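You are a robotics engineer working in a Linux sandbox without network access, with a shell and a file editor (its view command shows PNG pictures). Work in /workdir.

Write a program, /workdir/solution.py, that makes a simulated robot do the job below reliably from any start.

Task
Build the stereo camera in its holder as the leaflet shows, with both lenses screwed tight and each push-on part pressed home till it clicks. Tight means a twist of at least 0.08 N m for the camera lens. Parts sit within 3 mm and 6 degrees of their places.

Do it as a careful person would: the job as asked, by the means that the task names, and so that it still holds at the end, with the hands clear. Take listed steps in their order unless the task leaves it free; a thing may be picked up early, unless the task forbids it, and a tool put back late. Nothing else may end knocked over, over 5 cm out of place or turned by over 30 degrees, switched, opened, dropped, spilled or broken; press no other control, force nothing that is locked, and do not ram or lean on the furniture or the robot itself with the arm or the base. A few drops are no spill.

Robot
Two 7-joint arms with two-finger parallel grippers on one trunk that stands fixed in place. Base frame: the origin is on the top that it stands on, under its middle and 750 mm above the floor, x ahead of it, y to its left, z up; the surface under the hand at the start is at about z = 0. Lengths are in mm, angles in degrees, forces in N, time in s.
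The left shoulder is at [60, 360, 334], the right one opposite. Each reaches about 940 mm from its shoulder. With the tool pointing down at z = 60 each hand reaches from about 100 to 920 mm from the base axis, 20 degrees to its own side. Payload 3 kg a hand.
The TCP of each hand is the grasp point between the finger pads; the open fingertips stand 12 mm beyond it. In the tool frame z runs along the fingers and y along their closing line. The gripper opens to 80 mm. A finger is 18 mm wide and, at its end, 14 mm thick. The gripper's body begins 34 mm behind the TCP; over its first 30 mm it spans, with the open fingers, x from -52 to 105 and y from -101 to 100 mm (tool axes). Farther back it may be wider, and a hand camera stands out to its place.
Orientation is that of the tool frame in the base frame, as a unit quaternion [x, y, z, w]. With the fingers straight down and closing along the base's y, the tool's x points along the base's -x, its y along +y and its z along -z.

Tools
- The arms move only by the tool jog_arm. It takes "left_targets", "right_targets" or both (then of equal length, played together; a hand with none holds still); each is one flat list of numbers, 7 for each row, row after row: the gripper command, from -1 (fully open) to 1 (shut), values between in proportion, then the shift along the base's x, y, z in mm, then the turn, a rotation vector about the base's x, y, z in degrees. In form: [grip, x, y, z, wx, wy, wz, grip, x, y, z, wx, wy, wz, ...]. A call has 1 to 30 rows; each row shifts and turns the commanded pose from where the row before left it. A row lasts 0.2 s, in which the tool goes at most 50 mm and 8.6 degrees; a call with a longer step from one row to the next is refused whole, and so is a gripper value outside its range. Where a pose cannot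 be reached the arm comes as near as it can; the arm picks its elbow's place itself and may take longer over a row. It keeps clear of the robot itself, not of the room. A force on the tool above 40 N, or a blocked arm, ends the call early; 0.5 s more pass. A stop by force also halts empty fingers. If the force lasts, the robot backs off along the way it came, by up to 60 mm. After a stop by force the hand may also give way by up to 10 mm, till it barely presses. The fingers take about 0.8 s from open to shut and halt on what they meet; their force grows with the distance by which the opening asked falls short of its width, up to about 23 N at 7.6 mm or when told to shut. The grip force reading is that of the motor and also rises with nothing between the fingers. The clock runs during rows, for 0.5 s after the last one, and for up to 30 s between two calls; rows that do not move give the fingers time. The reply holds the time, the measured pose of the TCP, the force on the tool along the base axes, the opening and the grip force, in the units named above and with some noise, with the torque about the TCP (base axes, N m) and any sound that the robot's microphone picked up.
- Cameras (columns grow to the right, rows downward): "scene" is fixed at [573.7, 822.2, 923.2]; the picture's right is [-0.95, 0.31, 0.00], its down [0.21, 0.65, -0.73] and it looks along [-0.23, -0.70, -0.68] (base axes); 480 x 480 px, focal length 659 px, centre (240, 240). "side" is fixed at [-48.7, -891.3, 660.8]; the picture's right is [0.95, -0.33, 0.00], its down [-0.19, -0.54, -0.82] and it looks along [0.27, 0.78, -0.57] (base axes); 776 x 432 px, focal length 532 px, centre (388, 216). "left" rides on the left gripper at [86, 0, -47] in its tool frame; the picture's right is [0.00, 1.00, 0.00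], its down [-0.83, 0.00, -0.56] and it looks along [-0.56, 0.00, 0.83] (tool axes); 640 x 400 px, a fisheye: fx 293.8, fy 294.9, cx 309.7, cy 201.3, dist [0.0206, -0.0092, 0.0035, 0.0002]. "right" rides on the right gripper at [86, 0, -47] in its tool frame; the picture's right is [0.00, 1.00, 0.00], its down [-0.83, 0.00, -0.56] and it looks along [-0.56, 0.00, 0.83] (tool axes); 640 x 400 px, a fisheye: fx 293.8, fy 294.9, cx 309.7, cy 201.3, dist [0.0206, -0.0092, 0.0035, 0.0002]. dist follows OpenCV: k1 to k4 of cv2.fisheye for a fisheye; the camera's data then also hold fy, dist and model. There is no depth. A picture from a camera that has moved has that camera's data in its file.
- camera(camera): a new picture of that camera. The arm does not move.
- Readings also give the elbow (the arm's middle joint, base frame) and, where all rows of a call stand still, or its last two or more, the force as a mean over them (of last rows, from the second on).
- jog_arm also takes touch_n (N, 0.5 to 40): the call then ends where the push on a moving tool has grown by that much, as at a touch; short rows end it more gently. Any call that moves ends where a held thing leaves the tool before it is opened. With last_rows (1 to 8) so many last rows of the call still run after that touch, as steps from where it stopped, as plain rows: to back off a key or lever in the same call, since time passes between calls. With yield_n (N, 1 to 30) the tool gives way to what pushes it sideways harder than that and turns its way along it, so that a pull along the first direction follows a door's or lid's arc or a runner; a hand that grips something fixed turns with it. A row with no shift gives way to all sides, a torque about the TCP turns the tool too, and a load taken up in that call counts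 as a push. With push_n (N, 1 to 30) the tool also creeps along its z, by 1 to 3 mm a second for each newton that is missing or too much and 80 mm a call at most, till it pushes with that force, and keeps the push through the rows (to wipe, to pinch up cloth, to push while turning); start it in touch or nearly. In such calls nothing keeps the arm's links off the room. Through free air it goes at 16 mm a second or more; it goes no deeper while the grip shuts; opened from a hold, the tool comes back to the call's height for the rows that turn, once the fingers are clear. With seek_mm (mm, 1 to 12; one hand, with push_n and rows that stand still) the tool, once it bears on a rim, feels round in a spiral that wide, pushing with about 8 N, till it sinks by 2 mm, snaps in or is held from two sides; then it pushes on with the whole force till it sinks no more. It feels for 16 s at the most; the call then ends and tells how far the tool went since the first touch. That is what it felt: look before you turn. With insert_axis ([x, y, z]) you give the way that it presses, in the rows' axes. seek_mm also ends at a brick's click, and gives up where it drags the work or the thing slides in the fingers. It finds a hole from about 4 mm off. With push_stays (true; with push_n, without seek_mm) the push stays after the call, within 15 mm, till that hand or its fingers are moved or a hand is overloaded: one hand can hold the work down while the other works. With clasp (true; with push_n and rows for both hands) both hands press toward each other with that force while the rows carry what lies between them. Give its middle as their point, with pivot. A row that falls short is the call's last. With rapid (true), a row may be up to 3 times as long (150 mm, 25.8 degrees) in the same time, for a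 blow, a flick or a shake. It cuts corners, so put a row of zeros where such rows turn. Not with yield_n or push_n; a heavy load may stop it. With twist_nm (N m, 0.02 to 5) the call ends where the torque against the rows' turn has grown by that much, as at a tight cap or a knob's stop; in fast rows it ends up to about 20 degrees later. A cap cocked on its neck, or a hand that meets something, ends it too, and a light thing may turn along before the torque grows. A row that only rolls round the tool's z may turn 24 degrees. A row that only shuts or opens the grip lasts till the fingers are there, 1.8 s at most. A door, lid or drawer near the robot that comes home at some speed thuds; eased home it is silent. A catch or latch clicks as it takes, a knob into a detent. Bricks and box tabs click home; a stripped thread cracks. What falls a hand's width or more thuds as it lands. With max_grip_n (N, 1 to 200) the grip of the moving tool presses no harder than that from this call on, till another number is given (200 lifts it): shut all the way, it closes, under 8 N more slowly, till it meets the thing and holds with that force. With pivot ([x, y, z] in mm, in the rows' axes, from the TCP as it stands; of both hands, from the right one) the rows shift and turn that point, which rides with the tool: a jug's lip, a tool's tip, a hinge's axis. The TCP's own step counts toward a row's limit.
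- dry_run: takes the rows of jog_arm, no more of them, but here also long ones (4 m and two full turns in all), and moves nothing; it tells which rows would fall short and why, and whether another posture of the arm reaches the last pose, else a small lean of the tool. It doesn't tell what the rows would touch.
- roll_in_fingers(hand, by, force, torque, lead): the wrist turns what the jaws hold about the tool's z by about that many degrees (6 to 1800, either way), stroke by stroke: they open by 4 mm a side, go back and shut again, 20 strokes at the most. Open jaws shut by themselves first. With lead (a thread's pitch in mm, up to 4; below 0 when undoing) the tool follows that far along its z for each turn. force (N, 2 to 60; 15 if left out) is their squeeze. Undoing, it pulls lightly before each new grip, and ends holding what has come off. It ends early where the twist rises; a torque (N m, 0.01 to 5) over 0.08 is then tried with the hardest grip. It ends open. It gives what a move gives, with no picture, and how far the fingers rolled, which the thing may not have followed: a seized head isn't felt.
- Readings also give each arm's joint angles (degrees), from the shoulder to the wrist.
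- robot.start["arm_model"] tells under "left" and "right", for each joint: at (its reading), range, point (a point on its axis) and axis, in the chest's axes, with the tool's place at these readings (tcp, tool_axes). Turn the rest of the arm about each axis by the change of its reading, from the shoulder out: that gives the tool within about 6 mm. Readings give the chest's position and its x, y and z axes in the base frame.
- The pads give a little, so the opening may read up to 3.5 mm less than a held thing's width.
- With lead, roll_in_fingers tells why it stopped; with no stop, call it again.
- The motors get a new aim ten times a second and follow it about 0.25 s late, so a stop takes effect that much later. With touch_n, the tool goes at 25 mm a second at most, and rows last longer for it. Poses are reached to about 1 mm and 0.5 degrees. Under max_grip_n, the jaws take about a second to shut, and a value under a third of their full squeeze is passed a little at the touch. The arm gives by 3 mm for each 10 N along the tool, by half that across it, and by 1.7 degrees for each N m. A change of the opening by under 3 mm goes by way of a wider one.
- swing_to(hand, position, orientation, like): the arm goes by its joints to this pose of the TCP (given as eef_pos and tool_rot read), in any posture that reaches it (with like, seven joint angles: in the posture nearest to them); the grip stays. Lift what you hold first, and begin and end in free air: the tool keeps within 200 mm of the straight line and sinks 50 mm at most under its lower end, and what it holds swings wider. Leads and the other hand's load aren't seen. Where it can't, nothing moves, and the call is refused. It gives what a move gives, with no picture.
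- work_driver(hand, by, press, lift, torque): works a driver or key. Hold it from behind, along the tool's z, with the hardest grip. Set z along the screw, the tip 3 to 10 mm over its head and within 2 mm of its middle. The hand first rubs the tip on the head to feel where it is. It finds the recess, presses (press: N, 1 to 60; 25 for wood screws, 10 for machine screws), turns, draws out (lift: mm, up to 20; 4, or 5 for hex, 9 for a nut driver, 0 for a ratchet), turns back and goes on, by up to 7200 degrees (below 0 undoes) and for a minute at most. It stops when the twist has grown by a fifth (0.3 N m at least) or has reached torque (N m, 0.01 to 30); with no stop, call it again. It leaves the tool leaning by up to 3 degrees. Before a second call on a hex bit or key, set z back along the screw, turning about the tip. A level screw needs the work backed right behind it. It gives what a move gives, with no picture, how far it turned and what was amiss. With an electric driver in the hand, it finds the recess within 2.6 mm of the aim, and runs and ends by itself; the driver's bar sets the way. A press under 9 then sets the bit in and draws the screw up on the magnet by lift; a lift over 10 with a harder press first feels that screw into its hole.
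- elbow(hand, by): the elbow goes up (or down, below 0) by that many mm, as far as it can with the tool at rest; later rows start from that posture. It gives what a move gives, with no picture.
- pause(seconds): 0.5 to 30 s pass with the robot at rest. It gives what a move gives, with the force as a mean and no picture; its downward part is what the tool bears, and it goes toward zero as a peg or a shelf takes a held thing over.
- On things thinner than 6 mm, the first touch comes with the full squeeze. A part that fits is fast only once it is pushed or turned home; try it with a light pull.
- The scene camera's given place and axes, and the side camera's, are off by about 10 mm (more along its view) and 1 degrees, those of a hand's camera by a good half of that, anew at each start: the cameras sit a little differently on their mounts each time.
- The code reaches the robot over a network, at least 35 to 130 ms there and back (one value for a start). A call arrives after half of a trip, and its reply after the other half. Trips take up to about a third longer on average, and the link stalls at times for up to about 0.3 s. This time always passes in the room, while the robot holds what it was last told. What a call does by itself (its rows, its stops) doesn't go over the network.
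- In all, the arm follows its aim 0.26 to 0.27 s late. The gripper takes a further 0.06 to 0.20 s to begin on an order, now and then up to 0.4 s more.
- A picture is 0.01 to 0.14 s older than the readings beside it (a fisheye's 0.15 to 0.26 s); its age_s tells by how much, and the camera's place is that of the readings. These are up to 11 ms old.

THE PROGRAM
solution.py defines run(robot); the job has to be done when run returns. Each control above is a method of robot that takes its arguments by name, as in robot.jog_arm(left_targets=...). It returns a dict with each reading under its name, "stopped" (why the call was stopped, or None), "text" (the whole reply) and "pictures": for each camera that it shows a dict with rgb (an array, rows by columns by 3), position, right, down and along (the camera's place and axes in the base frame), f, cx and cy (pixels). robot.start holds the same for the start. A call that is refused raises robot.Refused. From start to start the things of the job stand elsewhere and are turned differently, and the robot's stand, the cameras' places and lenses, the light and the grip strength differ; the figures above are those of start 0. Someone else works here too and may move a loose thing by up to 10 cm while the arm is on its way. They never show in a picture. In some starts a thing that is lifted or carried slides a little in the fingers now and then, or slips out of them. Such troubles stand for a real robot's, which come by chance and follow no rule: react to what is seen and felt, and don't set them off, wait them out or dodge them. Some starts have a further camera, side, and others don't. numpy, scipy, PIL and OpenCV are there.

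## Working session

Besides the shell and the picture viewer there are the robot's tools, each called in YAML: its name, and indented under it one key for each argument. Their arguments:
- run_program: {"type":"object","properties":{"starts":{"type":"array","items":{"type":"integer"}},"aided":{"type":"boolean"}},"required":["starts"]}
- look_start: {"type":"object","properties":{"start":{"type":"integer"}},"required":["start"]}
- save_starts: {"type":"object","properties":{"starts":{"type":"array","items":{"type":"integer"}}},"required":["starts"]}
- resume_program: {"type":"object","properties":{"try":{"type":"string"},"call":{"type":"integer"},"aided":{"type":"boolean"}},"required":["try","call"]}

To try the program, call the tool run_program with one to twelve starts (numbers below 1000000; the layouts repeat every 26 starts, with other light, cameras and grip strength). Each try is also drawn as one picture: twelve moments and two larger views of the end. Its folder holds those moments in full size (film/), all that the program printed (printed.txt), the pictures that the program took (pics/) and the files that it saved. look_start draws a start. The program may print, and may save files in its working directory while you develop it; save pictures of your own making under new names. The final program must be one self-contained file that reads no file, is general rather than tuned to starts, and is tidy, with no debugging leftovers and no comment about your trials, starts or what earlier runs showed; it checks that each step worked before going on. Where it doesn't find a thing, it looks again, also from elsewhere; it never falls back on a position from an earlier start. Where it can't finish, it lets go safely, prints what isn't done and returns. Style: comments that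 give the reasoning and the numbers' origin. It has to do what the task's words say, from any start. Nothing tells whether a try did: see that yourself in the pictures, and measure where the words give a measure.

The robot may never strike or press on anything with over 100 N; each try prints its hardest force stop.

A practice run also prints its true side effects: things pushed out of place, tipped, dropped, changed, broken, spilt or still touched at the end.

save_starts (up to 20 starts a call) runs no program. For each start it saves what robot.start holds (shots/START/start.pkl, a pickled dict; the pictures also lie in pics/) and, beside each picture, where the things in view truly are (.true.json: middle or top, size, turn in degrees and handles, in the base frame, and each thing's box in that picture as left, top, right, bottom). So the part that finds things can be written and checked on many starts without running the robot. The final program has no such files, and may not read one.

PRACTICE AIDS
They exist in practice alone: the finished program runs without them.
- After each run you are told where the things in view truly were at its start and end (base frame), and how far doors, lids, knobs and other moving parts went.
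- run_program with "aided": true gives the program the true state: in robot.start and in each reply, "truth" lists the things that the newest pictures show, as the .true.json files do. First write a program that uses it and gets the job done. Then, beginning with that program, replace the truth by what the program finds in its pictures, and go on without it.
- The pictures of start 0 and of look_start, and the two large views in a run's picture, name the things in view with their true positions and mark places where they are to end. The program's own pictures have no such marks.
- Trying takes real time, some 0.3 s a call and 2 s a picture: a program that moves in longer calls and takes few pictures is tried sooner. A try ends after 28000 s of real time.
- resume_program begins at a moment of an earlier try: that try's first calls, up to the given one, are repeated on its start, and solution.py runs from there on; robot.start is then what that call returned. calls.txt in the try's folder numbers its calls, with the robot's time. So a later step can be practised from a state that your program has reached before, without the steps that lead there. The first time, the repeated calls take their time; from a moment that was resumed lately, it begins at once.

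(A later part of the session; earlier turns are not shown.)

```bash
cd /workdir && cat src/40_hand.py src/50_bench.py src/60_routes.py
```

```text
# ---------------------------------------------------------------------------------------------
# One arm
# ---------------------------------------------------------------------------------------------

class Trouble(Exception):
    """A step didn't work; the text says what was seen or felt."""


def rows_through(start, poses, command, step):
    """Rows that lead from start through the poses, none longer than `step` mm or the turn that goes with it."""
    rows = []
    for goal in poses:
        move = np.r_[goal[:3, 3] - start[:3, 3], turn_between(start, goal)]
        count = max(1, math.ceil(max(np.linalg.norm(move[:3]), 5.5 * np.linalg.norm(move[3:])) / step))
        rows += [[command, *(move / count)]] * count
        start = goal
    return rows


class Hand:
    def __init__(self, robot, name):
        self.robot, self.name, self.reply = robot, name, robot.start
        self.side = 1 if name == "left" else -1
        self.shoulder = np.array([60.0, 360.0 * self.side, 334.0])
        self.rest_bearing = 17.0                # degrees outward from straight ahead
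        self.mount = CAMERA_IN_TOOL.copy()      # shared with its shots, so calibration corrects them too
        self.command = max(-1.0, 1 - self.opening / 40)
        self.hue = None                         # the table's, to this camera
        self.mishaps = []                       # tool poses at which something went wrong
        self.latched = False                    # whether the part in hand has snapped home, and not popped out since
        self.sprung = False                     # whether another part's catch was heard to let go

    @property
    def tool(self):
        m = np.eye(4)
        m[:3, :3] = Rotation.from_quat(self.reply[self.name + "_tool_rot"]).as_matrix()
        m[:3, 3] = self.reply[self.name + "_eef_pos"]
        return m

    @property
    def opening(self):
        return self.reply[self.name + "_grip_width"]

    @property
    def force(self):
        return np.array(self.reply[self.name + "_contact_force"])

    @property
    def rest(self):
        """High over the leaflets and clear of the other arm."""
        return self.from_polar(320, self.side * self.rest_bearing, 600, 0, 0)

    def polar(self, tool):
        """A tool pose as distance and bearing from the shoulder, height, yaw from that bearing, and tip.
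        The yaw is given within the last joint's range, whose middle is 45 degrees off."""
        x, y = tool[0, 3] - self.shoulder[0], tool[1, 3] - self.shoulder[1]
        bearing = math.degrees(math.atan2(y, x))
        yaw = wrap(yaw_of(tool) - bearing + 45 * self.side) - 45 * self.side
        return np.array([math.hypot(x, y), bearing, tool[2, 3], yaw, math.degrees(math.atan2(tool[2, 0], -tool[2, 2]))])

    def from_polar(self, distance, bearing, z, yaw, tip):
        x, y = self.shoulder[:2] + distance * np.array([math.cos(math.radians(bearing)), math.sin(math.radians(bearing))])
        return tool_down(x, y, z, bearing + yaw, tip)

    def note(self, reply):
        self.reply = reply
        for sound in re.findall(r"snap|click|pop", " ".join(re.findall(r"heard:.*", reply["text"]))):
            self.sprung |= sound == "pop" and not self.latched
            self.latched = sound != "pop"
        if "out of reach" in reply["text"] and not reply["stopped"]:
            raise Trouble(f"the {self.name} arm doesn't reach where it has to go")
        return reply["stopped"]

    def jog(self, rows, **options):
        """Plays the rows; returns why they were stopped, if they were."""
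        for first in range(0, len(rows), 30):
            flat = [float(value) for row in rows[first:first + 30] for value in row]
            if self.note(self.robot.jog_arm(**{self.name + "_targets": flat}, **options)):
                break
        return self.reply["stopped"]

    def swing(self, goal, posture):
        """Goes by its joints to a pose, unless it has that posture already; tells whether the robot found a way."""
        if abs(np.subtract(self.reply[self.name + "_joint angles"], posture)).max() > 20:
            try:
                self.note(self.robot.swing_to(hand=self.name, position=goal[:3, 3].tolist(), like=posture,
                                              orientation=Rotation.from_matrix(goal[:3, :3]).as_quat().tolist()))
            except self.robot.Refused:
                return False
        return True

    def still(self, count):
        return [[self.command, 0, 0, 0, 0, 0, 0]] * count

    def follow(self, poses, step=45.0):
        """Goes through free air, and ends at rest: a picture is up to 0.26 s older than its call."""
        if self.jog(rows_through(self.tool, poses, self.command, step) + self.still(1)):
            raise Trouble(f"the {self.name} hand was stopped on its way: {self.reply['stopped']}")

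    def feel_toward(self, goal, force, step=4.0):
        """Goes slowly to a pose near by, unless the push grows by `force` first; tells whether it did."""
        return bool(self.jog(rows_through(self.tool, [goal], self.command, step), touch_n=force))

    def home_in(self, goal, within, degrees=0.7):
        """Friction in the joints leaves a move 1 to 2 mm out; a few corrections take that away."""
        for _ in range(6):
            shift, turn = goal[:3, 3] - self.tool[:3, 3], turn_between(self.tool, goal)
            if math.hypot(*shift[:2]) < within and abs(shift[2]) < 1.0 and np.linalg.norm(turn) < degrees:
                return
            part_way = shifted(self.tool, *(0.8 * shift))
            part_way[:3, :3] = pose(0, 0, 0, *(0.8 * turn))[:3, :3] @ part_way[:3, :3]
            if self.jog(rows_through(self.tool, [part_way], self.command, 10.0)):
                raise Trouble(f"the {self.name} hand met something: {self.reply['stopped']}")
        if apart(goal, self.tool) > 2.5:
            raise Trouble(f"the {self.name} hand doesn't get to its place")

    def seek(self, reach):
        """Presses down lightly and feels round in a spiral for the hole or peg."""
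        self.jog(self.still(10), push_n=8, seek_mm=reach, insert_axis=[0, 0, -1])

    def aim_opening(self, opening):
        """The fingers go to this opening with the next move."""
        self.command = float(np.clip(1 - opening / 40, -1, 1))

    def set_opening(self, opening):
        self.aim_opening(opening)
        self.jog(self.still(1))

    def could_follow(self, way, then=()):
        """Asks the robot, which knows its joints and its own outline, whether every pose is in reach."""
        stride = 1 + len(way) // (31 - len(then))       # a dry run has 30 rows at most
        rows = rows_through(self.tool, [*way[::-stride][::-1], *then], self.command, 4000.0)
        try:
            reply = self.robot.dry_run(**{self.name + "_targets": [float(value) for row in rows for value in row]})
        except self.robot.Refused:
            return False
        return "every row is in reach" in reply["text"]

    def look(self):
        picture = self.robot.camera(camera=self.name)["pictures"][self.name]
        # The camera's stated axes tell the tool's turn with less noise than the readings do.
        u, _, vt = np.linalg.svd(np.array([picture["right"], picture["down"], picture["along"]]).T)
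        tool = self.tool
        tool[:3, :3] = u @ vt @ CAMERA_IN_TOOL[:3, :3].T
        shot = Shot(picture, tool, self.mount, self.opening)
        shot.table = table_tint(shot, self.hue)
        if self.hue is None:
            self.hue = shot.table[1:]
        return shot
# ---------------------------------------------------------------------------------------------
# What stands where, and where a hand has room
# ---------------------------------------------------------------------------------------------

MARGINS = (1.5, 3.0, 5.0, 8.0, 15.0)        # sideways gaps that the relief is tested for
# The robot keeps its hands this far from the axes of its two columns (found with dry runs).
COLUMN_RADIUS = 103.0
COLUMNS = np.array([(60.0, 360.0), (60.0, -360.0)])
POLE = Shape().box(160, 100, 0, 400, x=-25, edges="")       # the camera pole and its clamp, between the arms


def skin(low, high, spacing):
    """Points on the faces of a box."""
    axes = [np.linspace(a, b, 2 + int((b - a) / spacing)) for a, b in zip(low, high)]
    points = np.stack(np.meshgrid(*axes), -1).reshape(-1, 3)
    return points[((points == low) | (points == high)).any(1)]


# In the tool frame, as measured in side pictures: housing, camera, the block opposite it, and the wrist.
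HAND_SKIN = np.vstack([skin((-22, -102, -105), (22, 102, -33.5), 8), skin((70, -16, -90), (96, 16, -50), 8),
                       skin((90, -16, -90), (110, 16, -66), 8), skin((-54, -16, -82), (-22, 16, -45), 8),
                       skin((-42, -42, -290), (42, 42, -105), 14)])
# One finger, from its pad outward: 14 mm thick at the end, slanting away to 30 mm at the housing.
FINGER_SKIN = np.vstack([skin((-9, 0, -7), (9, 14, 12), 4), skin((-10, 8, -16), (10, 21, -9), 4),
                         skin((-10, 14, -31), (10, 30, -18), 5)])


@functools.cache
def hand_points(opening):
    finger = FINGER_SKIN + (0, opening / 2, 0)
    return np.vstack([finger, finger * (1, -1, 1), HAND_SKIN])


@dataclass(eq=False)
class Thing:
    kind: Kind
    place: np.ndarray           # where it is, or was last before it was lifted
    seated: bool = False
    held: np.ndarray = None     # its pose in the tool frame, while it is in a hand
    looked: np.ndarray = None   # that pose as the hand's camera makes it out, which is 1 to 2 mm off along its sight
    width: float = 0.0          # the fingers' opening round it


class Relief:
    """The height of everything on the table. Hands come from above, so that is all they need to miss."""

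    def __init__(self, walls, solids):
        heights = walls.copy()
        for shape, place in solids:
            for corners in shape.hulls():
                corners = carry(place, corners)
                patch = np.zeros_like(heights)
                outline = np.rint(16 * (corners[:, 1::-1] - (PLAN_Y[0, 0], PLAN_X[0, 0])) / CELL).astype(np.int32)
                cv2.fillConvexPoly(patch, cv2.convexHull(outline), corners[:, 2].max(), shift=4)
                heights = np.maximum(heights, patch)
        self.grown = []
        for margin in MARGINS:
            steps = np.arange(-8, 9) * CELL
            self.grown.append(cv2.dilate(heights, (np.hypot(*np.meshgrid(steps, steps)) <= margin).astype(np.uint8)))

    def room(self, points):
        """The widest margin by which the points miss everything; 0 if they don't."""
        (rows, columns), z = cells(points), points[:, 2] - 1.5
        for margin, heights in zip(MARGINS[::-1], self.grown[::-1]):
            low = z < heights[rows, columns]
            if not low.any():
                return margin
            rows, columns, z = rows[low], columns[low], z[low]
        return 0.0

    def rise(self, points):
        """How far the points must be raised to pass everything, by the widest margin."""
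        return (self.grown[-1][cells(points)] - points[:, 2]).max()


def leaflet_walls(shots, cover):
    """Heights for the two leaflet stands behind the parts, which show as broad pale areas. Either is
    270 high, leans away at 26 degrees near the table and keeps 65 mm behind its front edge at the top."""
    off = abs(carry(inverse(cover), np.dstack([PLAN_X, PLAN_Y, 0 * PLAN_X])))
    pale = (plan_view(shots, 0.0)[..., 2] > 0.11) & (PLAN_X > 370) & ((off[..., 0] > 150) | (off[..., 1] > 42))
    pale = cv2.morphologyEx(pale.astype(np.uint8), cv2.MORPH_CLOSE, np.ones((3, 3)))
    # Only what is broader than any part stays, with the corners that this sieve would round off.
    pale &= cv2.dilate(cv2.morphologyEx(pale, cv2.MORPH_OPEN, np.ones((23, 31))), np.ones((19, 19)))
    # Dark print leaves gaps in the front edge; those under 120 mm are bridged.
    front = minimum_filter1d(grey_opening(np.where(pale, PLAN_X, 620.0).min(0), 60), 7)
    return np.where(PLAN_X > front + 65, 270, np.clip((PLAN_X - front + 1) / 0.49, 0, None)).astype(np.float32)


def rack_under(things):
    """The rack (280 x 40 x 16), placed by the lenses and markers that stand in it."""
    spots = np.array([t.place[:2, 3] for t in things if t.kind.stands_at])
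    along = np.linalg.svd(spots - spots.mean(0))[2][0]
    spread = (spots - spots.mean(0)) @ along
    x, y = spots.mean(0) + along * (spread.max() + spread.min()) / 2
    return Shape().box(290, 42, 0, 16, edges=""), pose(x, y, rz=math.degrees(math.atan2(along[1], along[0])))
# ---------------------------------------------------------------------------------------------
# Where an arm can put its hand, and how it gets there
# ---------------------------------------------------------------------------------------------

def strain(hand, tool):
    """How awkward a pose is for the arm: 0 if easy, infinite if out of reach.

    From the arm's model: the wrist lies 207 mm behind the TCP and 88 mm off the tool's axis. Upper arm
    and forearm are 327 and 393 mm long, and the elbow's range lets them span 212 to 719 mm. The last
    joint turns from -209 to 119 degrees.
    """
    wrist = tool[:3, 3] - 207 * tool[:3, 2]
    sight = hand.shoulder - wrist
    axial = sight @ tool[:3, 2]
    radial = math.sqrt(max(0.0, sight @ sight - axial ** 2)) - 88
    span, twist = math.hypot(radial, axial), hand.side * hand.polar(tool)[3]
    if not (205 < span < 710 and -200 < twist < 112):
        return math.inf
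    cost = max(0, 245 - span) / 10 + max(0, span - 660) / 15 + max(0, twist - 75, -165 - twist) / 15 + abs(twist) / 150
    # A wrist bent backward rolls over, and the forearm's fork then stands out toward the leaflets.
    bend = math.degrees(math.atan2(radial, -axial) - math.acos((393 ** 2 + span ** 2 - 327 ** 2) / (2 * 393 * span))) - 12
    cost += max(0, -5 - bend) / 5
    if wrist[1] * hand.side < 0:        # across the middle the arm has to pass in front of the camera pole
        cost += max(0, 170 - hand.shoulder[0] + sight[0] * hand.shoulder[1] / sight[1]) / 8
    for mishap in hand.mishaps:
        cost += 4 * math.exp(-(apart(tool, mishap) / 30) ** 2 - (np.linalg.norm(turn_between(tool, mishap)) / 40) ** 2)
    return cost


def crowding(points):
    """The like for a hand, given by the points of its skin, that comes near a column."""
    x, y = points[:, 0] - COLUMNS[0, 0], abs(points[:, 1]) - COLUMNS[0, 1]
    gap = math.sqrt((x * x + y * y).min()) - COLUMN_RADIUS
    return math.inf if gap < -6 else max(0, 15 - gap) / 5 + max(0, -gap)


def route(hand, start, goal, relief, points):
    """Poses from start to goal, round the arm's own column and over everything.
    `points` is the skin of the hand and of its load, in the tool frame."""
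    corners = [hand.polar(start), hand.polar(goal)]
    # Near its column an arm can take few poses, so it turns and tips the hand farther out.
    if abs(corners[1] - corners[0])[[1, 3, 4]].max() > 12 or abs(corners[1][2] - corners[0][2]) > 100:
        corners[1:1] = [np.r_[max(corner[0], 300), corner[1:]] for corner in corners]
    stations = [corners[0]]
    for first, last in zip(corners, corners[1:]):
        change = abs(last - first) * (1, max(first[0], last[0]) / 57.3, 1, 4, 4)
        stations += list(np.linspace(first, last, 1 + math.ceil(change.max() / 50))[1:])
    stations = np.array(stations + [corners[-1]] * (len(stations) == 1))
    between = [hand.from_polar(*s) for s in np.linspace(stations[:-1], stations[1:], 4, endpoint=False, axis=1).reshape(-1, 5)]
    needed = np.array([tool[2, 3] + relief.rise(carry(tool, points)) + 18 for tool in between]).reshape(-1, 4).max(1)
    stations[:, 2] = np.max([stations[:, 2], np.r_[needed, 0], np.r_[0, needed]], axis=0)
    # One rise and one descent, with no dips between them.
    stations[:, 2] = np.minimum(np.maximum.accumulate(stations[:, 2]), np.maximum.accumulate(stations[::-1, 2])[::-1])
    return [hand.from_polar(*s) for s in stations] + [goal]
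```

```bash
cd /workdir && cat src/70_survey.py src/75_plan.py
```

```text
# ---------------------------------------------------------------------------------------------
# Looking the bench over
# ---------------------------------------------------------------------------------------------

# The order of search: plain things first, so that they can rule out look-alikes at their places.
SEARCH_ORDER = (PROCESSOR, SENSOR, PROJECTOR, HOOD, SINK, MOUNT, LENS, LAMP, MARKER)
SURE = 0.3                  # real parts reach a quality of 0.4 to 0.9, stray spots 0.25
# TCP places for the left hand, mirrored for the right; a zigzag, so one view shows what the fingers hide in another.
VIEWS = ((330, 470), (440, 280), (330, 90))
MORE_VIEWS = ((440, 520), (340, 280), (430, 30), (220, 60))
VIEW_HEIGHT = 310.0         # over the leaflets
# Yaw and tip of the close views that calibrate a camera; the second set is added if the first isn't enough.
CALIBRATION_ANGLES = (((-65, 0), (0, 30), (65, 0), (0, -10)), ((-40, 25), (40, 25), (85, 15), (-85, 15)))


class Bench:
    """What is known of the table, and the moves that both hands need."""

    def __init__(self, robot):
        self.hands = [Hand(robot, "left"), Hand(robot, "right")]
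        self.holder, self.rack, self.things = None, None, []
        # Until the leaflets have been seen, anything may be as high as they are.
        self.walls = np.full(PLAN_X.shape, 270, np.float32)

    def seats(self, step):
        return [self.holder.place @ pose(x, y, step.z) for x, y in step.seats]

    def empty_seats(self, step):
        return [seat for seat in self.seats(step)
                if not any(t.kind is step.kind and np.linalg.norm((t.place - seat)[:3, 3]) < 8 for t in self.things)]

    def loose(self, *kinds):
        return [t for t in self.things if not t.seated and (t.kind in kinds or not kinds)]

    def relief(self, *without, finished=False):
        """The relief without these things; `finished` adds the camera as it will be."""
        solids = [(t.kind.shape, t.place) for t in [self.holder] + self.things if t and t not in without]
        solids += [(step.kind.shape, seat) for step in STEPS[:-1] if finished for seat in self.seats(step)]
        return Relief(self.walls, solids + [(POLE, pose())] + ([self.rack] if self.rack else []))

    def way(self, hand, goal, load=None):
        points = hand_points(round(max(hand.opening, 40 * (1 - hand.command))))
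        if load:
            points = np.vstack([points, carry(load.held, np.vstack([load.kind.shape.points, *load.kind.shape.hulls()]))])
        return route(hand, hand.tool, goal, self.relief(load), points)

    def travel(self, hand, goal, load=None, then=()):
        """Takes a hand to a pose, after sending the other one out of the way. Where its present posture
        would leave that pose or those in `then` out of reach, it starts afresh from its rest."""
        self.make_way_for(hand)
        if then and not hand.could_follow(self.way(hand, goal, load), then):
            self.park(hand, load)
        hand.follow(self.way(hand, goal, load))

    def park(self, hand, load=None):
        """Takes a hand to its rest, with the elbow on top: work near a column winds the arm up, and it
        doesn't unwind by itself. The postures are those of the arm's model."""
        if np.linalg.norm((hand.tool - hand.rest)[:3, 3]) > 20:
            hand.follow(self.way(hand, hand.rest, load))
        posture = [-hand.rest_bearing, -38.0, 0.0, 113.0, 0.0, 105.0, 0.0]
        if not hand.swing(hand.rest, posture):
            # With the upper arm upright, the first and third joints unwind against each other on the spot.
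            upright = hand.from_polar(554, hand.side * 17, 525, 0, 0)
            hand.follow(self.way(hand, upright, load))
            hand.swing(upright, [-17.0, 0.0, 0.0, 90.0, 0.0, 90.0, 0.0])
            if not hand.swing(hand.rest, posture):
                hand.follow(self.way(hand, hand.rest, load))

    def retreat(self, hand, load=None):
        """Parks a hand whose arm has been stopped or has fallen short, by one way or another."""
        for outward, up in ((0, 40), (60, 100), (-40, 100)):
            try:
                hand.follow([hand.from_polar(*hand.polar(hand.tool) + (0, 0, up, 0, 0)),
                             hand.from_polar(*hand.polar(hand.tool) + (outward, 0, up, 0, 0))], 25)
            except Trouble:
                pass        # as far as it got may be far enough
            try:
                return self.park(hand, load)
            except Trouble as trouble:
                failure = trouble
        raise failure

    def park_both(self):
        for hand in self.hands:
            self.park(hand)

    def make_way_for(self, hand):
        self.park(self.hands[hand is self.hands[0]])

    def overview(self, views):
        shots = []
        for hand in self.hands:
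            for x, y in views:
                hand.aim_opening(4)     # nearly shut fingers hide least
                self.travel(hand, tool_down(x, y * hand.side, VIEW_HEIGHT, 0, 34))     # the camera looks straight down
                shots.append(hand.look())
        return shots

    def vacant(self, *without):
        """The cells where the middle of a loose part could be."""
        taken = self.relief(*without).grown[1] > 17     # the rack is lower than that, and has parts in it
        for x, y in COLUMNS:
            taken |= np.hypot(PLAN_X - x, PLAN_Y - y) < 80
        return ~taken & (PLAN_X > 10)

    def find_big_things(self, shots):
        """Finds the holder, the cover and the leaflets. Each is fitted in one shot, so this works even
        before the cameras are calibrated."""
        found = finds(shots, HOLDER, (PLAN_X > 100) & (PLAN_X < 520), 2, 1)
        cover = self.find_cover(shots, 1)
        if found and found[0][0] > SURE and cover:
            self.holder, self.walls = Thing(HOLDER, found[0][1]), leaflet_walls(shots, cover.place)
        return self.holder

    def take_stock(self, shots):
        """Finds all small parts that aren't seated yet; returns the names of those that are missing."""
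        self.things, missing = [t for t in self.things if t.seated or t.kind is COVER or t.place[2, 3] > 30], []
        for kind in SEARCH_ORDER:
            count = len(STEP_OF[kind].seats) - sum(t.kind is kind for t in self.things)
            for quality, place in finds(shots, kind, self.vacant(), count + 3) if count else ():
                crowded = any(apart(place, t.place) < 0.45 * (kind.size[1] + t.kind.size[1]) for t in self.things)
                if count and quality > SURE and not crowded:
                    self.things.append(Thing(kind, place))
                    count -= 1
            missing += [kind.name] * count
        return missing

    def find_cover(self, shots, views):
        self.things = [t for t in self.things if t.seated or t.kind is not COVER]
        if not any(t.kind is COVER for t in self.things):
            found = finds(shots, COVER, (PLAN_X > 100) & (PLAN_X < 520), 2, views)
            self.things += [Thing(COVER, place) for quality, place in found[:1] if quality > SURE]
        return next((t for t in self.things if t.kind is COVER), None)

    def find_loose_parts(self, shots):
        known = self.things
        for more in ((), MORE_VIEWS):
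            shots = shots + self.overview(more)
            missing = self.take_stock(shots) if self.find_cover(shots, 3) else [COVER.name]
            if not missing:
                return
            self.things = known
        raise Trouble("not to be seen: " + ", ".join(missing))

    def calibrate(self, hand, far_shots):
        """Looks at the holder with the hand turned and tipped several ways, and so finds the camera's seat.
        Returns the holder's place."""
        relief, points = self.relief(), hand_points(4)
        shots = [min(far_shots, key=lambda shot: apart(shot.camera, self.holder.place))]
        self.make_way_for(hand)
        for angles in CALIBRATION_ANGLES:
            for yaw, tip in angles:
                views = []
                for along in range(-140, 141, 20):
                    distance, bearing = hand.polar(self.holder.place @ pose(x=along))[:2]
                    tool = hand.from_polar(distance, bearing, 130, yaw, tip)
                    skin_there = carry(tool, points)
                    if relief.room(skin_there) == MARGINS[-1]:
                        views.append((strain(hand, tool) + crowding(skin_there) + abs(along) / 100, along, tool))
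                for cost, _, tool in sorted(views)[:6]:
                    if cost < math.inf and hand.could_follow(route(hand, hand.tool, tool, relief, points)):
                        try:
                            self.travel(hand, tool)
                            shots.append(hand.look())
                            break
                        except Trouble:
                            self.retreat(hand)
            holder = calibrate_on_holder(shots, self.holder.place)
            if holder is not None:
                return holder
        raise Trouble(f"the {hand.name} camera's pictures of the holder don't agree")

    def survey(self):
        for hand in self.hands:     # straight up first: a hand may start beside a leaflet
            hand.follow([shifted(hand.tool, z=max(0.0, 380 - hand.tool[2, 3]))])
        shots = self.overview(VIEWS)
        if not self.find_big_things(shots) and not self.find_big_things(shots + self.overview(MORE_VIEWS)):
            raise Trouble("the holder and the cover aren't both to be seen")
        # A shoulder bulges out across its arm's direction. Where the other hand has to work beside it,
        # the arm rests pointing sideways, so that the bulge is out of the way.
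        for hand in self.hands:
            if hand.polar(self.holder.place)[0] < 300:
                hand.rest_bearing = 90.0
        holders = [self.calibrate(hand, [s for s in shots if s.mount is hand.mount]) for hand in self.hands[::-1]]
        if apart(*holders) > 3:
            raise Trouble("the two hands see the holder at different places")
        self.holder.place = pose(*np.mean(holders, axis=0)[:2, 3], rz=np.mean([yaw_of(place) for place in holders]))
        self.find_loose_parts(shots)
        self.walls, self.rack = leaflet_walls(shots, self.loose(COVER)[0].place), rack_under(self.things)
# ---------------------------------------------------------------------------------------------
# Choosing a hand and a grasp for each part
# ---------------------------------------------------------------------------------------------

TIPS = (0, 15, -15, 30, -30, 40, 48, 55)    # a tipped hand reaches places near a column; beyond these it meets the table
HOVER = 45.0                # a part is looked at from this far above its grasp
PICK_GAPS, RELEASE_GAPS = (16, 8), (10, 6)  # by how much the fingers are wider than the part; the wider if there is room
ROOM_COST = dict(zip(MARGINS, (5.0, 2.0, 0.8, 0.3, 0.0)))
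EASY, AWKWARD = 3.0, 7.0    # costs of a leg: below the first nothing better is sought, above the second a detour is
DETOUR = 5.0                # the cost of putting a part down on its way


@dataclass(frozen=True, eq=False)
class Grasp:
    cost: float
    tool: np.ndarray        # the tool's pose in the part's frame
    width: float            # of the part, between the fingers
    hold: tuple             # grasps with the same hold differ only by a turn of a round part
    askew: bool             # not square to the part's sides: good enough only to take it out of a corner


@functools.cache
def grasps(kind):
    found, half = [], np.divide(kind.size, 2)
    shifts = (0, 20, -20, 40, -40) if kind is COVER else (0, 4, -4) if kind is MARKER else (0, 8, -8)
    for tip, shift, yaw in itertools.product(TIPS, shifts, range(-180, 180, 90 if kind is COVER else 15)):
        skew = 0 if kind.round else abs(wrap(yaw, 90))
        width = kind.size[abs(wrap(yaw, 180)) < 45] / math.cos(math.radians(skew)) + 18 * math.tan(math.radians(skew))
        # A finger's lowest corner is 12 beyond the TCP and 9 to its side; it stays 2.5 above the part's underside.
        corner = 12 * math.cos(math.radians(tip)) + 9 * math.sin(math.radians(abs(tip)))
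        usual = max(kind.grip, 2.5 + corner)
        for height in (usual, kind.shallow + corner) if width < 64 and skew < 40 else ():
            tool = pose(rz=0 if kind.round else yaw) @ tool_down(shift, 0, height, 0, tip)
            if not (abs(carry(shifted(tool, z=-half[2]), HAND_SKIN)) < half + 2).all(1).any():
                cost = (tip / 30) ** 2 + 1.5 * abs(shift) / shifts[1] + 1.2 * (height > usual) + skew / 5
                found.append(Grasp(cost, pose(rz=yaw if kind.round else 0) @ tool, width,
                                   (tip, shift, height, kind.round or yaw), skew > 0))
    return found


@dataclass(eq=False)
class Stance:
    """A way for one hand to stand around a part that rests at `place`."""
    cost: float
    hand: Hand
    place: np.ndarray
    grasp: Grasp
    opening: float
    reachable: bool = None

    @property
    def tool(self):
        return self.place @ self.grasp.tool

    @property
    def leeway(self):
        """Down to the stance, 3 mm round it and up again: what the arm must be able to do there."""
        return [shifted(self.tool, *shift) for shift in ((3, 0, 0), (0, 3, 0), (-3, 0, 0), (0, -3, 0), (0, 0, HOVER))]


def stances(hands, relief, choice, place, gaps, hover=HOVER):
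    """Those grasps that have room and are within reach, both at the part and `hover` above it; cheapest first."""
    found = []
    for grasp in choice:
        tool = place @ grasp.tool
        strains = {hand: max(strain(hand, tool), strain(hand, shifted(tool, z=hover))) for hand in hands}
        for gap in gaps if min(strains.values()) < math.inf else ():
            points = carry(tool, hand_points(grasp.width + gap))
            room = relief.room(points) if grasp.width + gap < 80 else 0
            if room:
                cost = grasp.cost + crowding(points) + ROOM_COST[room] + (gaps[0] - gap) / 8
                found += [Stance(cost + more, hand, place, grasp, grasp.width + gap)
                          for hand, more in strains.items() if cost + more < math.inf]
            if room >= MARGINS[2]:
                break
    return sorted(found, key=lambda stance: stance.cost)


def legs(picks, puts):
    """(cost, pick, put) for each way to carry a part without a new grasp, cheapest first."""
    by_hold = {}
    for put in puts:
        by_hold.setdefault((put.hand, put.grasp.hold), []).append(put)
    return sorted(((pick.cost + put.cost, pick, put) for pick in picks
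                   for put in by_hold.get((pick.hand, pick.grasp.hold), ())), key=lambda leg: leg[0])


def spare_places(kind, relief, keep_clear, count=12):
    """Places on the bare table, in easy reach of both arms if there are such, where a part can wait."""
    clear = cv2.distanceTransform((relief.grown[0] == 0).astype(np.uint8), cv2.DIST_L2, 5) * CELL - kind.size[1] / 2
    score = np.where((clear > 12) & (PLAN_X > 90) & (abs(PLAN_Y) < 380), np.minimum(clear, 50), -np.inf)
    for x, y in COLUMNS:
        distance = np.hypot(PLAN_X - x, PLAN_Y - y)
        score -= np.where(distance < 150, np.inf, np.maximum(0, 320 - distance) / 4 + np.maximum(0, distance - 680) / 4)
    for place in keep_clear:
        score[around(place, 170)] = -np.inf
    places = []
    while len(places) < count and score.max() > -np.inf:
        at = np.unravel_index(score.argmax(), score.shape)
        places.append(pose(PLAN_X[at], PLAN_Y[at]))
        score[around(places[-1], 55)] = -np.inf
    return places


class Planner:
    """A plan is (cost, pick, put) or, by way of a spare place, (cost, pick, put, pick, put)."""
    NO_PLAN = (math.inf,)

    def __init__(self, bench):
        self.bench = bench

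    def picks(self, thing, choice, *without, finished=False):
        relief = self.bench.relief(thing, *without, finished=finished)
        return stances(self.bench.hands, relief, choice, thing.place, PICK_GAPS)

    def puts(self, kind, choice, seat):
        square = [grasp for grasp in choice if not grasp.askew]
        return stances(self.bench.hands, self.bench.relief(), square, seat, RELEASE_GAPS, STEP_OF[kind].entry + 15)

    def reachable(self, stance):
        """My own model of the arm is rough near its limits, so the robot has the last word."""
        if stance.reachable is None:
            self.bench.park_both()
            stance.reachable = stance.hand.could_follow(self.bench.way(stance.hand, shifted(stance.tool, z=HOVER)), stance.leeway)
        return stance.reachable

    def first_reachable(self, plans):
        return next((plan for plan in plans if all(self.reachable(stance) for stance in plan[1:])), self.NO_PLAN)

    def best_holds(self, found, count=5):
        """The cheapest reachable stances, one for each hold."""
        best = {}
        for stance in found[:150]:
            if len(best) < count and (stance.hand, stance.grasp.hold) not in best and self.reachable(stance):
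                best[stance.hand, stance.grasp.hold] = stance
        return list(best.values())

    def detour(self, thing, picks, puts, keep_clear=(), finished=False):
        kind, relief, plans = thing.kind, self.bench.relief(thing, finished=finished), []
        picks, puts = self.best_holds(picks), self.best_holds(puts)
        if not picks or not puts:
            return self.NO_PLAN
        holds = {stance.grasp.hold for stance in picks + puts}
        choice = [grasp for grasp in grasps(kind) if grasp.hold in holds]
        if kind is MARKER:      # it can't stand on its stem, but it can wait in another of the cover's holes
            places = [seat for seat in self.bench.empty_seats(STEP_OF[kind]) if apart(seat, puts[0].place) > 1]
        else:
            places = [spot @ pose(rz=yaw_of(puts[0].place) + turn) for spot in spare_places(kind, relief, keep_clear)
                      for turn in ((0,) if kind.round else (0, 30, -30, 60, -60))]
            places = [place for place in places if relief.room(carry(shifted(place, z=2), kind.shape.points)) >= MARGINS[3]]
        for place in places:
            there = stances(self.bench.hands, relief, choice, place, PICK_GAPS[:1])
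            plans += [(a[0] + b[0] + DETOUR, *a[1:], *b[1:]) for a in legs(picks, there)[:8] for b in legs(there, puts)[:8]]
        return self.first_reachable(sorted(plans, key=lambda plan: plan[0]))

    def aside(self, thing, keep_clear=()):
        """A plan that takes a part to a spare place, from where it can be fitted when its turn comes."""
        kind = thing.kind
        puts = self.puts(kind, grasps(kind), self.bench.seats(STEP_OF[kind])[0])
        return self.detour(thing, self.picks(thing, grasps(kind)), puts, keep_clear, finished=True)

    def unblock(self, thing):
        """A loose neighbour that leaves no room for the hand at this part, and the plan that takes it away."""
        near = sorted((t for t in self.bench.loose() if t is not thing and not t.kind.stands_at
                       and apart(t.place, thing.place) < 150 + t.kind.size[0] / 2), key=lambda t: apart(t.place, thing.place))
        for group in [group for count in (1, 2, 3) for group in itertools.combinations(near[:4], count)]:
            if self.best_holds(self.picks(thing, grasps(thing.kind), *group), 1):
                for blocker in group:
                    plan = self.aside(blocker, [thing.place])
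                    if plan is not self.NO_PLAN:
                        return blocker, plan
        return thing, self.NO_PLAN

    def shut_in_later(self, thing):
        """Whether the camera, once it has grown, will leave no room to take this part."""
        return not self.best_holds(self.picks(thing, grasps(thing.kind), *self.bench.loose(), finished=True), 1)

    def next_move(self, kind, seats):
        """The part that is to move next, so that one of these seats gets filled, and its plan."""
        for choice in ([grasp for grasp in grasps(kind) if grasp.cost <= 1], grasps(kind)):
            # The hardest seat first, while its neighbours are still empty.
            puts = max((self.puts(kind, choice, seat) for seat in seats), key=lambda found: found[0].cost if found else math.inf)
            picks = {thing: self.picks(thing, choice) for thing in self.bench.loose(kind)}
            plan = self.first_reachable(legs([pick for found in picks.values() for pick in found], puts))
            if plan[0] < EASY:
                break
        if plan[0] > (1000 if kind is LENS else AWKWARD):       # a lens stands none too well on its thread
            plan = min([plan] + [self.detour(thing, found, puts) for thing, found in picks.items()], key=lambda p: p[0])
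        if plan is not self.NO_PLAN:
            return next(thing for thing in picks if thing.place is plan[1].place), plan
        for thing, found in picks.items():
            if not self.best_holds(found, 1):
                blocker, plan = self.unblock(thing)
                if plan is not self.NO_PLAN:
                    return blocker, plan
        raise Trouble(f"no hand can bring the {kind.name} to its seat")

    def screwing_stance(self, lens):
        """An upright stance at the lens, and the widest stroke (clockwise from it) that the arm can make."""
        upright = [grasp for grasp in grasps(LENS) if grasp.cost == 0]
        found = stances(self.bench.hands, self.bench.relief(lens), upright, lens.place, (16,))
        costs = {(stance.hand, round(stance.hand.polar(stance.tool)[3])): stance.cost for stance in found}
        self.bench.park_both()
        for stroke in (120, 90, 60, 30):
            options = []
            for stance in found:
                hand, yaw = stance.hand, round(stance.hand.polar(stance.tool)[3])
                options.append((max(costs.get((hand, yaw - turn), math.inf) for turn in range(0, stroke + 1, 15)), stance))
            for cost, stance in sorted(options, key=lambda option: option[0]):
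                turned = [stance.tool @ pose(rz=turn) for turn in (0, -8, stroke / 2, stroke + 8, stroke / 2, 0)]
                if cost < math.inf and stance.hand.could_follow(self.bench.way(stance.hand, shifted(stance.tool, z=HOVER)), turned):
                    return stance, stroke
        raise Trouble("no hand can turn the camera lens")
```

```bash
cd /workdir && cat src/80_job.py; cat dev/mk.sh dev/run_job.py dev/spy.py
```

```text
# ---------------------------------------------------------------------------------------------
# Handling the parts
# ---------------------------------------------------------------------------------------------

SEEN = 0.4                  # the share of its edges that a part shows at least, if it is where it is sought
PRESS = 14.0                # N; catches take at 6 N or less, and parts begin to slide in the fingers at 23 N
PITCH, THREAD = 1.0, 1080.0 # the lens goes in by 1 mm a turn, for three turns
TWIST = 0.14                # N m; well over the 0.08 asked for, well under what a fine thread bears


class Lost(Trouble):
    """A part isn't where it was thought to be."""


def fit_in_hand(shot, kind, guess):
    """A held part's pose in the tool frame, and the share of its edges that fit. It can slide in the pads' plane."""
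    def slid(u):
        return pose(u[0], u[1], u[2], ry=u[3]) @ guess

    found, share, _ = fit([Sighting(shot, kind.shape)], lambda u: [inverse(shot.mount) @ slid(u)], [2, 0.3, 2, 3])
    return slid(found), share


class Builder:
    def __init__(self, robot):
        self.bench = Bench(robot)
        self.planner = Planner(self.bench)

    def screens(self, thing, place):
        """The other things that may hide a part of what is at this place."""
        others = [t for t in self.bench.things + [self.bench.holder] if t is not thing and t.held is None]
        return [(t.kind.shape, t.place) for t in others if apart(t.place, place) < 120 + t.kind.size[0] / 2]

    def locate(self, shot, thing, reach):
        place, share = settle([shot], thing.kind, thing.place, reach, self.screens(thing, thing.place))
        say('locate', thing.kind.name, place[:2, 3], 'moved', place[:2, 3] - thing.place[:2, 3], 'yaw %.1f share %.2f' % (yaw_of(place), share))  #DBG
        return place, share

    def pick_up(self, thing, stance):
        hand, kind = stance.hand, thing.kind
        hand.aim_opening(stance.opening)
        self.bench.travel(hand, shifted(stance.tool, z=HOVER), then=stance.leeway)
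        place, share = self.locate(hand.look(), thing, 6)
        if share < SEEN or apart(place, thing.place) > 6:
            raise Lost(f"the {kind.name} is no longer where it was")
        thing.place, goal = place, place @ stance.grasp.tool
        if hand.feel_toward(shifted(goal, z=25), 6, 5) or hand.feel_toward(shifted(goal, z=0.5), 6, 5):
            raise Lost(f"the fingers met something on their way down to the {kind.name}")
        hand.home_in(goal, 1.0)
        hand.set_opening(0)
        # The pads give by up to 3.5 mm, and a part taken askew may turn square.
        if not -4.5 - 16 * stance.grasp.askew < hand.opening - stance.grasp.width < 2.0:
            hand.set_opening(stance.opening)
            raise Lost(f"the fingers didn't close on the {kind.name}")
        shot = hand.look()
        place, share = self.locate(shot, thing, 2)
        held = inverse(hand.tool) @ (place if share > SEEN else thing.place)
        say('held', (held @ stance.grasp.tool)[:3, 3], turn_between(np.eye(4), held @ stance.grasp.tool))  #DBG
        # Across the fingers it is they that set the part, more exactly than a picture tells.
        thing.held = shifted(inverse(stance.grasp.tool), held[0, 3] - inverse(stance.grasp.tool)[0, 3], 0,
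                             held[2, 3] - inverse(stance.grasp.tool)[2, 3]) if not stance.grasp.askew else held
        thing.looked, share = fit_in_hand(shot, kind, thing.held)
        say('bias', (thing.looked @ inverse(thing.held))[:3, 3], turn_between(thing.held, thing.looked), 'share %.2f' % share)  #DBG
        thing.width = hand.opening

    def check_load(self, hand, thing, shot):
        """Sees how the part sits in the fingers now: it may have slid."""
        if hand.opening < thing.width - 5:
            thing.held = None
            raise Lost(f"the {thing.kind.name} slipped out of the fingers")
        slides = np.array([pose(x, 0, z, ry=pitch) for x in range(-8, 9) for z in range(-6, 15) for pitch in (-8, 0, 8)])
        sighting = Sighting(shot, thing.kind.shape)
        best = slides[sighting.search(inverse(shot.mount) @ thing.looked, inverse(thing.looked) @ slides @ thing.looked, 1.0).argmax()]
        fits = [fit_in_hand(shot, thing.kind, guess) for guess in (thing.looked, best @ thing.looked)]
        for looked, share in fits:  #DBG
            say('load', (looked @ inverse(thing.looked))[:3, 3], turn_between(thing.looked, looked), 'share %.2f' % share)  #DBG
        looked, share = fits[fits[1][1] > fits[0][1] + 0.08]
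        slide = looked @ inverse(thing.looked)
        if share > SEEN and (np.linalg.norm(slide[:3, 3]) > 1.5 or np.linalg.norm(turn_between(thing.looked, looked)) > 3):
            say('SLID', slide[:3, 3])  #DBG
            thing.held, thing.looked = slide @ thing.held, looked

    def refit(self, shot, thing, reference):
        """How the camera's body, as far as it is built, is shifted from where it was thought to be."""
        screens = self.screens(reference, reference.place) + [(thing.kind.shape, shot.tool @ thing.held)]
        sighting = Sighting(shot, reference.kind.shape, screens)
        found, share, errors = fit([sighting], lambda u: [inverse(shot.camera) @ reference.place @ pose(u[0], u[1], u[2], rz=u[3])],
                                   [0.7, 0.7, 0.3, 0.2], (3.0, 2.0, 1.5))
        say('refit', reference.kind.name, found, 'share %.2f' % share, errors)  #DBG
        return reference.place @ pose(found[0], found[1], rz=found[3]) @ inverse(reference.place) if share > SEEN else np.eye(4)

    def sink(self, hand, goal, step):
        """Lowers the held part to its seat; `goal` is the tool's pose with the part home."""
        def gap():
            return hand.tool[2, 3] - goal[2, 3]

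        hand.home_in(shifted(goal, z=step.entry + 12), 1.0, 0.3 if step.kind is COVER else 0.7)
        # Each stage of the descent makes good the sideways error that the one before has left.
        for height in (step.entry + 7, step.entry + 3):
            hand.feel_toward(shifted(goal, z=height), 5)
        stalls = 0
        while gap() > 2 and stalls < 4:
            before = gap()
            guided = math.hypot(*hand.force[:2]) > 2.5 or stalls
            aim = shifted(hand.tool, z=-before) if guided else goal
            if hand.feel_toward(shifted(aim, z=max(before - 14, -2)), 5, 3.0) and before - gap() < 1:
                stalls += 1
                if stalls == 2 and gap() > 2:
                    hand.seek(4)
        if step.kind is not LENS:
            hand.feel_toward(shifted(hand.tool, z=-8), PRESS, 1.5)
        say('sunk gap %.2f' % gap(), 'off', (hand.tool - goal)[:2, 3], 'stalls', stalls)  #DBG
        return gap()

    def let_go(self, hand, thing, opening):
        hand.set_opening(opening)
        thing.held = None
        hand.follow([shifted(hand.tool, z=HOVER)], 25)

    def fit_in(self, thing, pick, put):
        hand, step = put.hand, STEP_OF[thing.kind]
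        slip = inverse(pick.grasp.tool) @ inverse(thing.held)
        self.bench.travel(hand, shifted(put.tool @ slip, z=step.entry + 15), thing, put.leeway)
        shot = hand.look()
        self.check_load(hand, thing, shot)
        slip = inverse(pick.grasp.tool) @ inverse(thing.held)
        reference = next((t for t in self.bench.things if t.kind is COVER and t.seated), self.bench.holder)
        seat = self.refit(shot, thing, reference) @ put.place
        clicks = hand.clicks
        gap = self.sink(hand, seat @ put.grasp.tool @ slip, step)
        say('clicks', hand.clicks - clicks)  #DBG
        thing.place = seat
        self.let_go(hand, thing, put.opening)
        shot = hand.look()
        found, share, errors = fit([Sighting(shot, thing.kind.shape, self.screens(thing, seat))],
                                   lambda u: [inverse(shot.camera) @ seat @ pose(*u)], [0.4, 0.4, 3, 2, 2, 2])
        say('SEATED', thing.kind.name, 'gap %.2f' % gap, found, 'share %.2f' % share, errors)  #DBG
        if gap > 3:
            raise Trouble(f"the {thing.kind.name} stays {gap:.0f} mm above its seat")

    def put_down(self, thing, pick, put):
        hand = put.hand
        self.bench.travel(hand, shifted(put.tool, z=15), thing, put.leeway)
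        if hand.opening < pick.grasp.width - 21:
            thing.held = None
            raise Lost(f"the {thing.kind.name} slipped out of the fingers")
        hand.feel_toward(shifted(put.tool, z=-4), 2, 3.0)
        place = hand.tool @ thing.held
        thing.place = pose(place[0, 3], place[1, 3], rz=yaw_of(place))
        self.let_go(hand, thing, put.opening)

    def carry_out(self, thing, plan):
        """Carries out the first leg of a plan."""
        say('PLAN', thing.kind.name, thing.place[:2, 3], ' > '.join(map(fmt, plan[1:])), plan[2].place[:2, 3])  #DBG
        self.pick_up(thing, plan[1])
        (self.fit_in if len(plan) == 3 or thing.kind is MARKER else self.put_down)(thing, plan[1], plan[2])
        thing.seated = len(plan) == 3

    def screw_tight(self, lens):
        stance, stroke = self.planner.screwing_stance(lens)
        hand, turned, stops = stance.hand, 0.0, 0
        say('SCREW', fmt(stance), stroke)  #DBG
        hand.aim_opening(stance.opening)
        self.bench.travel(hand, shifted(stance.tool, z=HOVER))
        if hand.feel_toward(shifted(stance.tool, z=0.5), 6, 5):
            raise Trouble("the fingers met something on their way down to the camera lens")
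        while stops < 2 and turned < 1.5 * THREAD:
            hand.aim_opening(stance.opening)
            hand.follow([stance.tool])
            hand.home_in(stance.tool, 0.8)
            hand.note(hand.robot.roll_in_fingers(hand=hand.name, by=stroke, force=15, torque=TWIST, lead=PITCH))
            turned += float(re.search(r"fingers rolled: (-?[\d.]+)", hand.reply["text"])[1])
            stops = stops + 1 if "twist" in hand.reply["text"] else 0
        say('SCREWED', turned, stops)  #DBG
        lens.place = shifted(lens.place, z=-PITCH * THREAD / 360)
        hand.aim_opening(stance.opening)
        hand.follow([shifted(hand.tool, z=HOVER)], 25)
        if stops < 2 or turned < 0.8 * THREAD:
            raise Trouble(f"a camera lens isn't tight after {turned:.0f} degrees")

    def make_room_ahead(self):
        """Moves aside those parts that the growing camera would shut in."""
        for kind in (LAMP, HOOD):
            for thing in self.bench.loose(kind):
                while self.planner.shut_in_later(thing):
                    mover, plan = thing, self.planner.aside(thing)
                    if plan is Planner.NO_PLAN:
                        mover, plan = self.planner.unblock(thing)
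                    if plan is Planner.NO_PLAN:
                        break
                    self.carry_out(mover, plan)

    def do_step(self, step):
        bench = self.bench
        for _ in range(len(step.seats) * 3 + 4):
            seats = bench.empty_seats(step)
            if not seats:
                return
            try:
                if step.kind is LENS and len(seats) == 2:
                    self.make_room_ahead()
                thing, plan = self.planner.next_move(step.kind, seats)
                self.carry_out(thing, plan)
                if thing.kind is LENS and thing.seated:
                    self.screw_tight(thing)
            except Lost as trouble:
                print(f"{trouble}; looking again")
                bench.find_loose_parts(bench.overview(VIEWS))
        raise Trouble(f"the {step.kind.name} didn't get to its seat")

    def build(self):
        self.bench.survey()
        for step in STEPS:
            self.do_step(step)
        self.bench.park_both()
#!/bin/bash
cd /workdir; { for f in src/[0-8]*.py; do cat $f; echo; echo; done; cat dev/spy.py -; } > solution.py
def fmt(s): return '%s y%d t%d s%d h%d o%d c%.1f'%(s.hand.name[0],s.hand.polar(s.tool)[3],*s.grasp.hold[:3],s.opening-s.grasp.width,s.cost)
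def run(robot):
    global say
    spy=Spy(robot); say=lambda *a: spy.say('   #',*a); B=Builder(spy); b=B.bench; shots=[]
    look=Hand.look
    def look2(self):
        got=[]
        class R: 
            def camera(_,**kw):
                r=spy.camera(**kw); got.append(r); return r
        self.robot=R(); sh=look(self); self.robot=spy
        shots.append((self.name,got[0]['pictures'][self.name],sh.tool,self.opening,sh.table,spy.n,[(t.kind.name,t.place,t.seated,t.held) for t in b.things],got[0].get('truth'))); return sh
    Hand.look=look2
    check=Builder.check_load
    def check2(self,hand,thing,shot):
        P=shot.tool@thing.held@pose(z=thing.kind.size[2]/2)
        c=[t for t in getattr(spy,'seen',[]) if t['name']==thing.kind.name]
        if c:
            t=min(c,key=lambda t:np.linalg.norm(t['centre']-P[:3,3])); say('truth in hand',shot.tool[:3,:3].T@(t['centre']-P[:3,3]),'tilt',t['tilt'],'yaw %.0f'%wrap(t['yaw']-yaw_of(P),180))
        check(self,hand,thing,shot)
    Builder.check_load=check2
    survey=Bench.survey; D={}
    def survey2(self):
        survey(self)
        say('SURVEY',self.holder.place[:2,3],'%.2f'%yaw_of(self.holder.place),[(inverse(CAMERA_IN_TOOL)@h.mount)[:3,3] for h in self.hands],'cpu %.0f'%time.process_time())
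        D.update(mounts=[h.mount for h in b.hands],holder=b.holder.place,things=[(t.kind.name,t.place) for t in b.things],walls=b.walls)
    Bench.survey=survey2
    try: B.build(); say('DONE')
    except Exception:
        say('FAILED',traceback.format_exc())
        for h in b.hands: h.look()
    say('REAL %.0f cpu %.0f'%(time.time()-spy.t0,time.process_time()))
    pickle.dump(dict(D,shots=shots,truth=list(spy.truth.values())),open('scene.pkl','wb'))
import pickle, re, time, traceback
np.set_printoptions(suppress=True, precision=2, linewidth=200)
def short(t):
    return ' | '.join(l[:(75 if l.startswith("stopped in") else 260)] for l in t.split('\n') if l.strip() and not re.match(r'(left|right)_(eef|tool|contact|moment|grip|joint|elbow|mean)|chest|time|stops so far|(left|right) joints allow',l))
class Spy:
    """Logs every call of the program."""
    def __init__(s,robot):
        s.robot=robot; s.start=robot.start; s.Refused=robot.Refused; s.n=0; s.pics=[]; s.truth={}; s.log=open('spy.txt','w'); s.last=dict(robot.start); s.t0=time.time()
    def say(s,*a): print(*a,file=s.log,flush=True)
    def __getattr__(s,name):
        f=getattr(s.robot,name)
        def call(**kw):
            s.n+=1
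            try: r=f(**kw)
            except s.Refused as e:
                s.say(s.n,name,'REFUSED',e); raise
            h=kw.get('hand') or kw.get('camera') or ('left' if 'left_targets' in kw else 'right')
            rows=np.array(kw.get(h+'_targets',[0]*7)).reshape(-1,7); opt={k:v for k,v in kw.items() if 'targets' not in k}
            for t in r.get('truth') or []: s.truth[(t['name'],tuple(t['centre']))]=t
            if r.get('truth'): s.seen=r['truth']
            if name=='camera':
                s.say(s.n,'camera',h)
            elif name=='dry_run': s.say(s.n,'dry',h,len(rows),short(r['text'])[:200])
            else:
                s.last=r; m=np.eye(4); m[:3,:3]=Rotation.from_quat(r[h+'_tool_rot']).as_matrix()
                s.say(s.n,name[:3],h[0],len(rows),'g%.2f'%rows[-1,0],opt or '','t%.0f'%r['time'],np.array(r[h+'_eef_pos']),'yaw%.0f tip%.0f'%(yaw_of(m),math.degrees(math.atan2(m[2,0],-m[2,2]))),'F',np.array(r[h+'_contact_force']),'w',r[h+'_grip_width'],'q',np.round(r[h+'_joint angles']).astype(int),short(r['text']))
            return r
        return call
```

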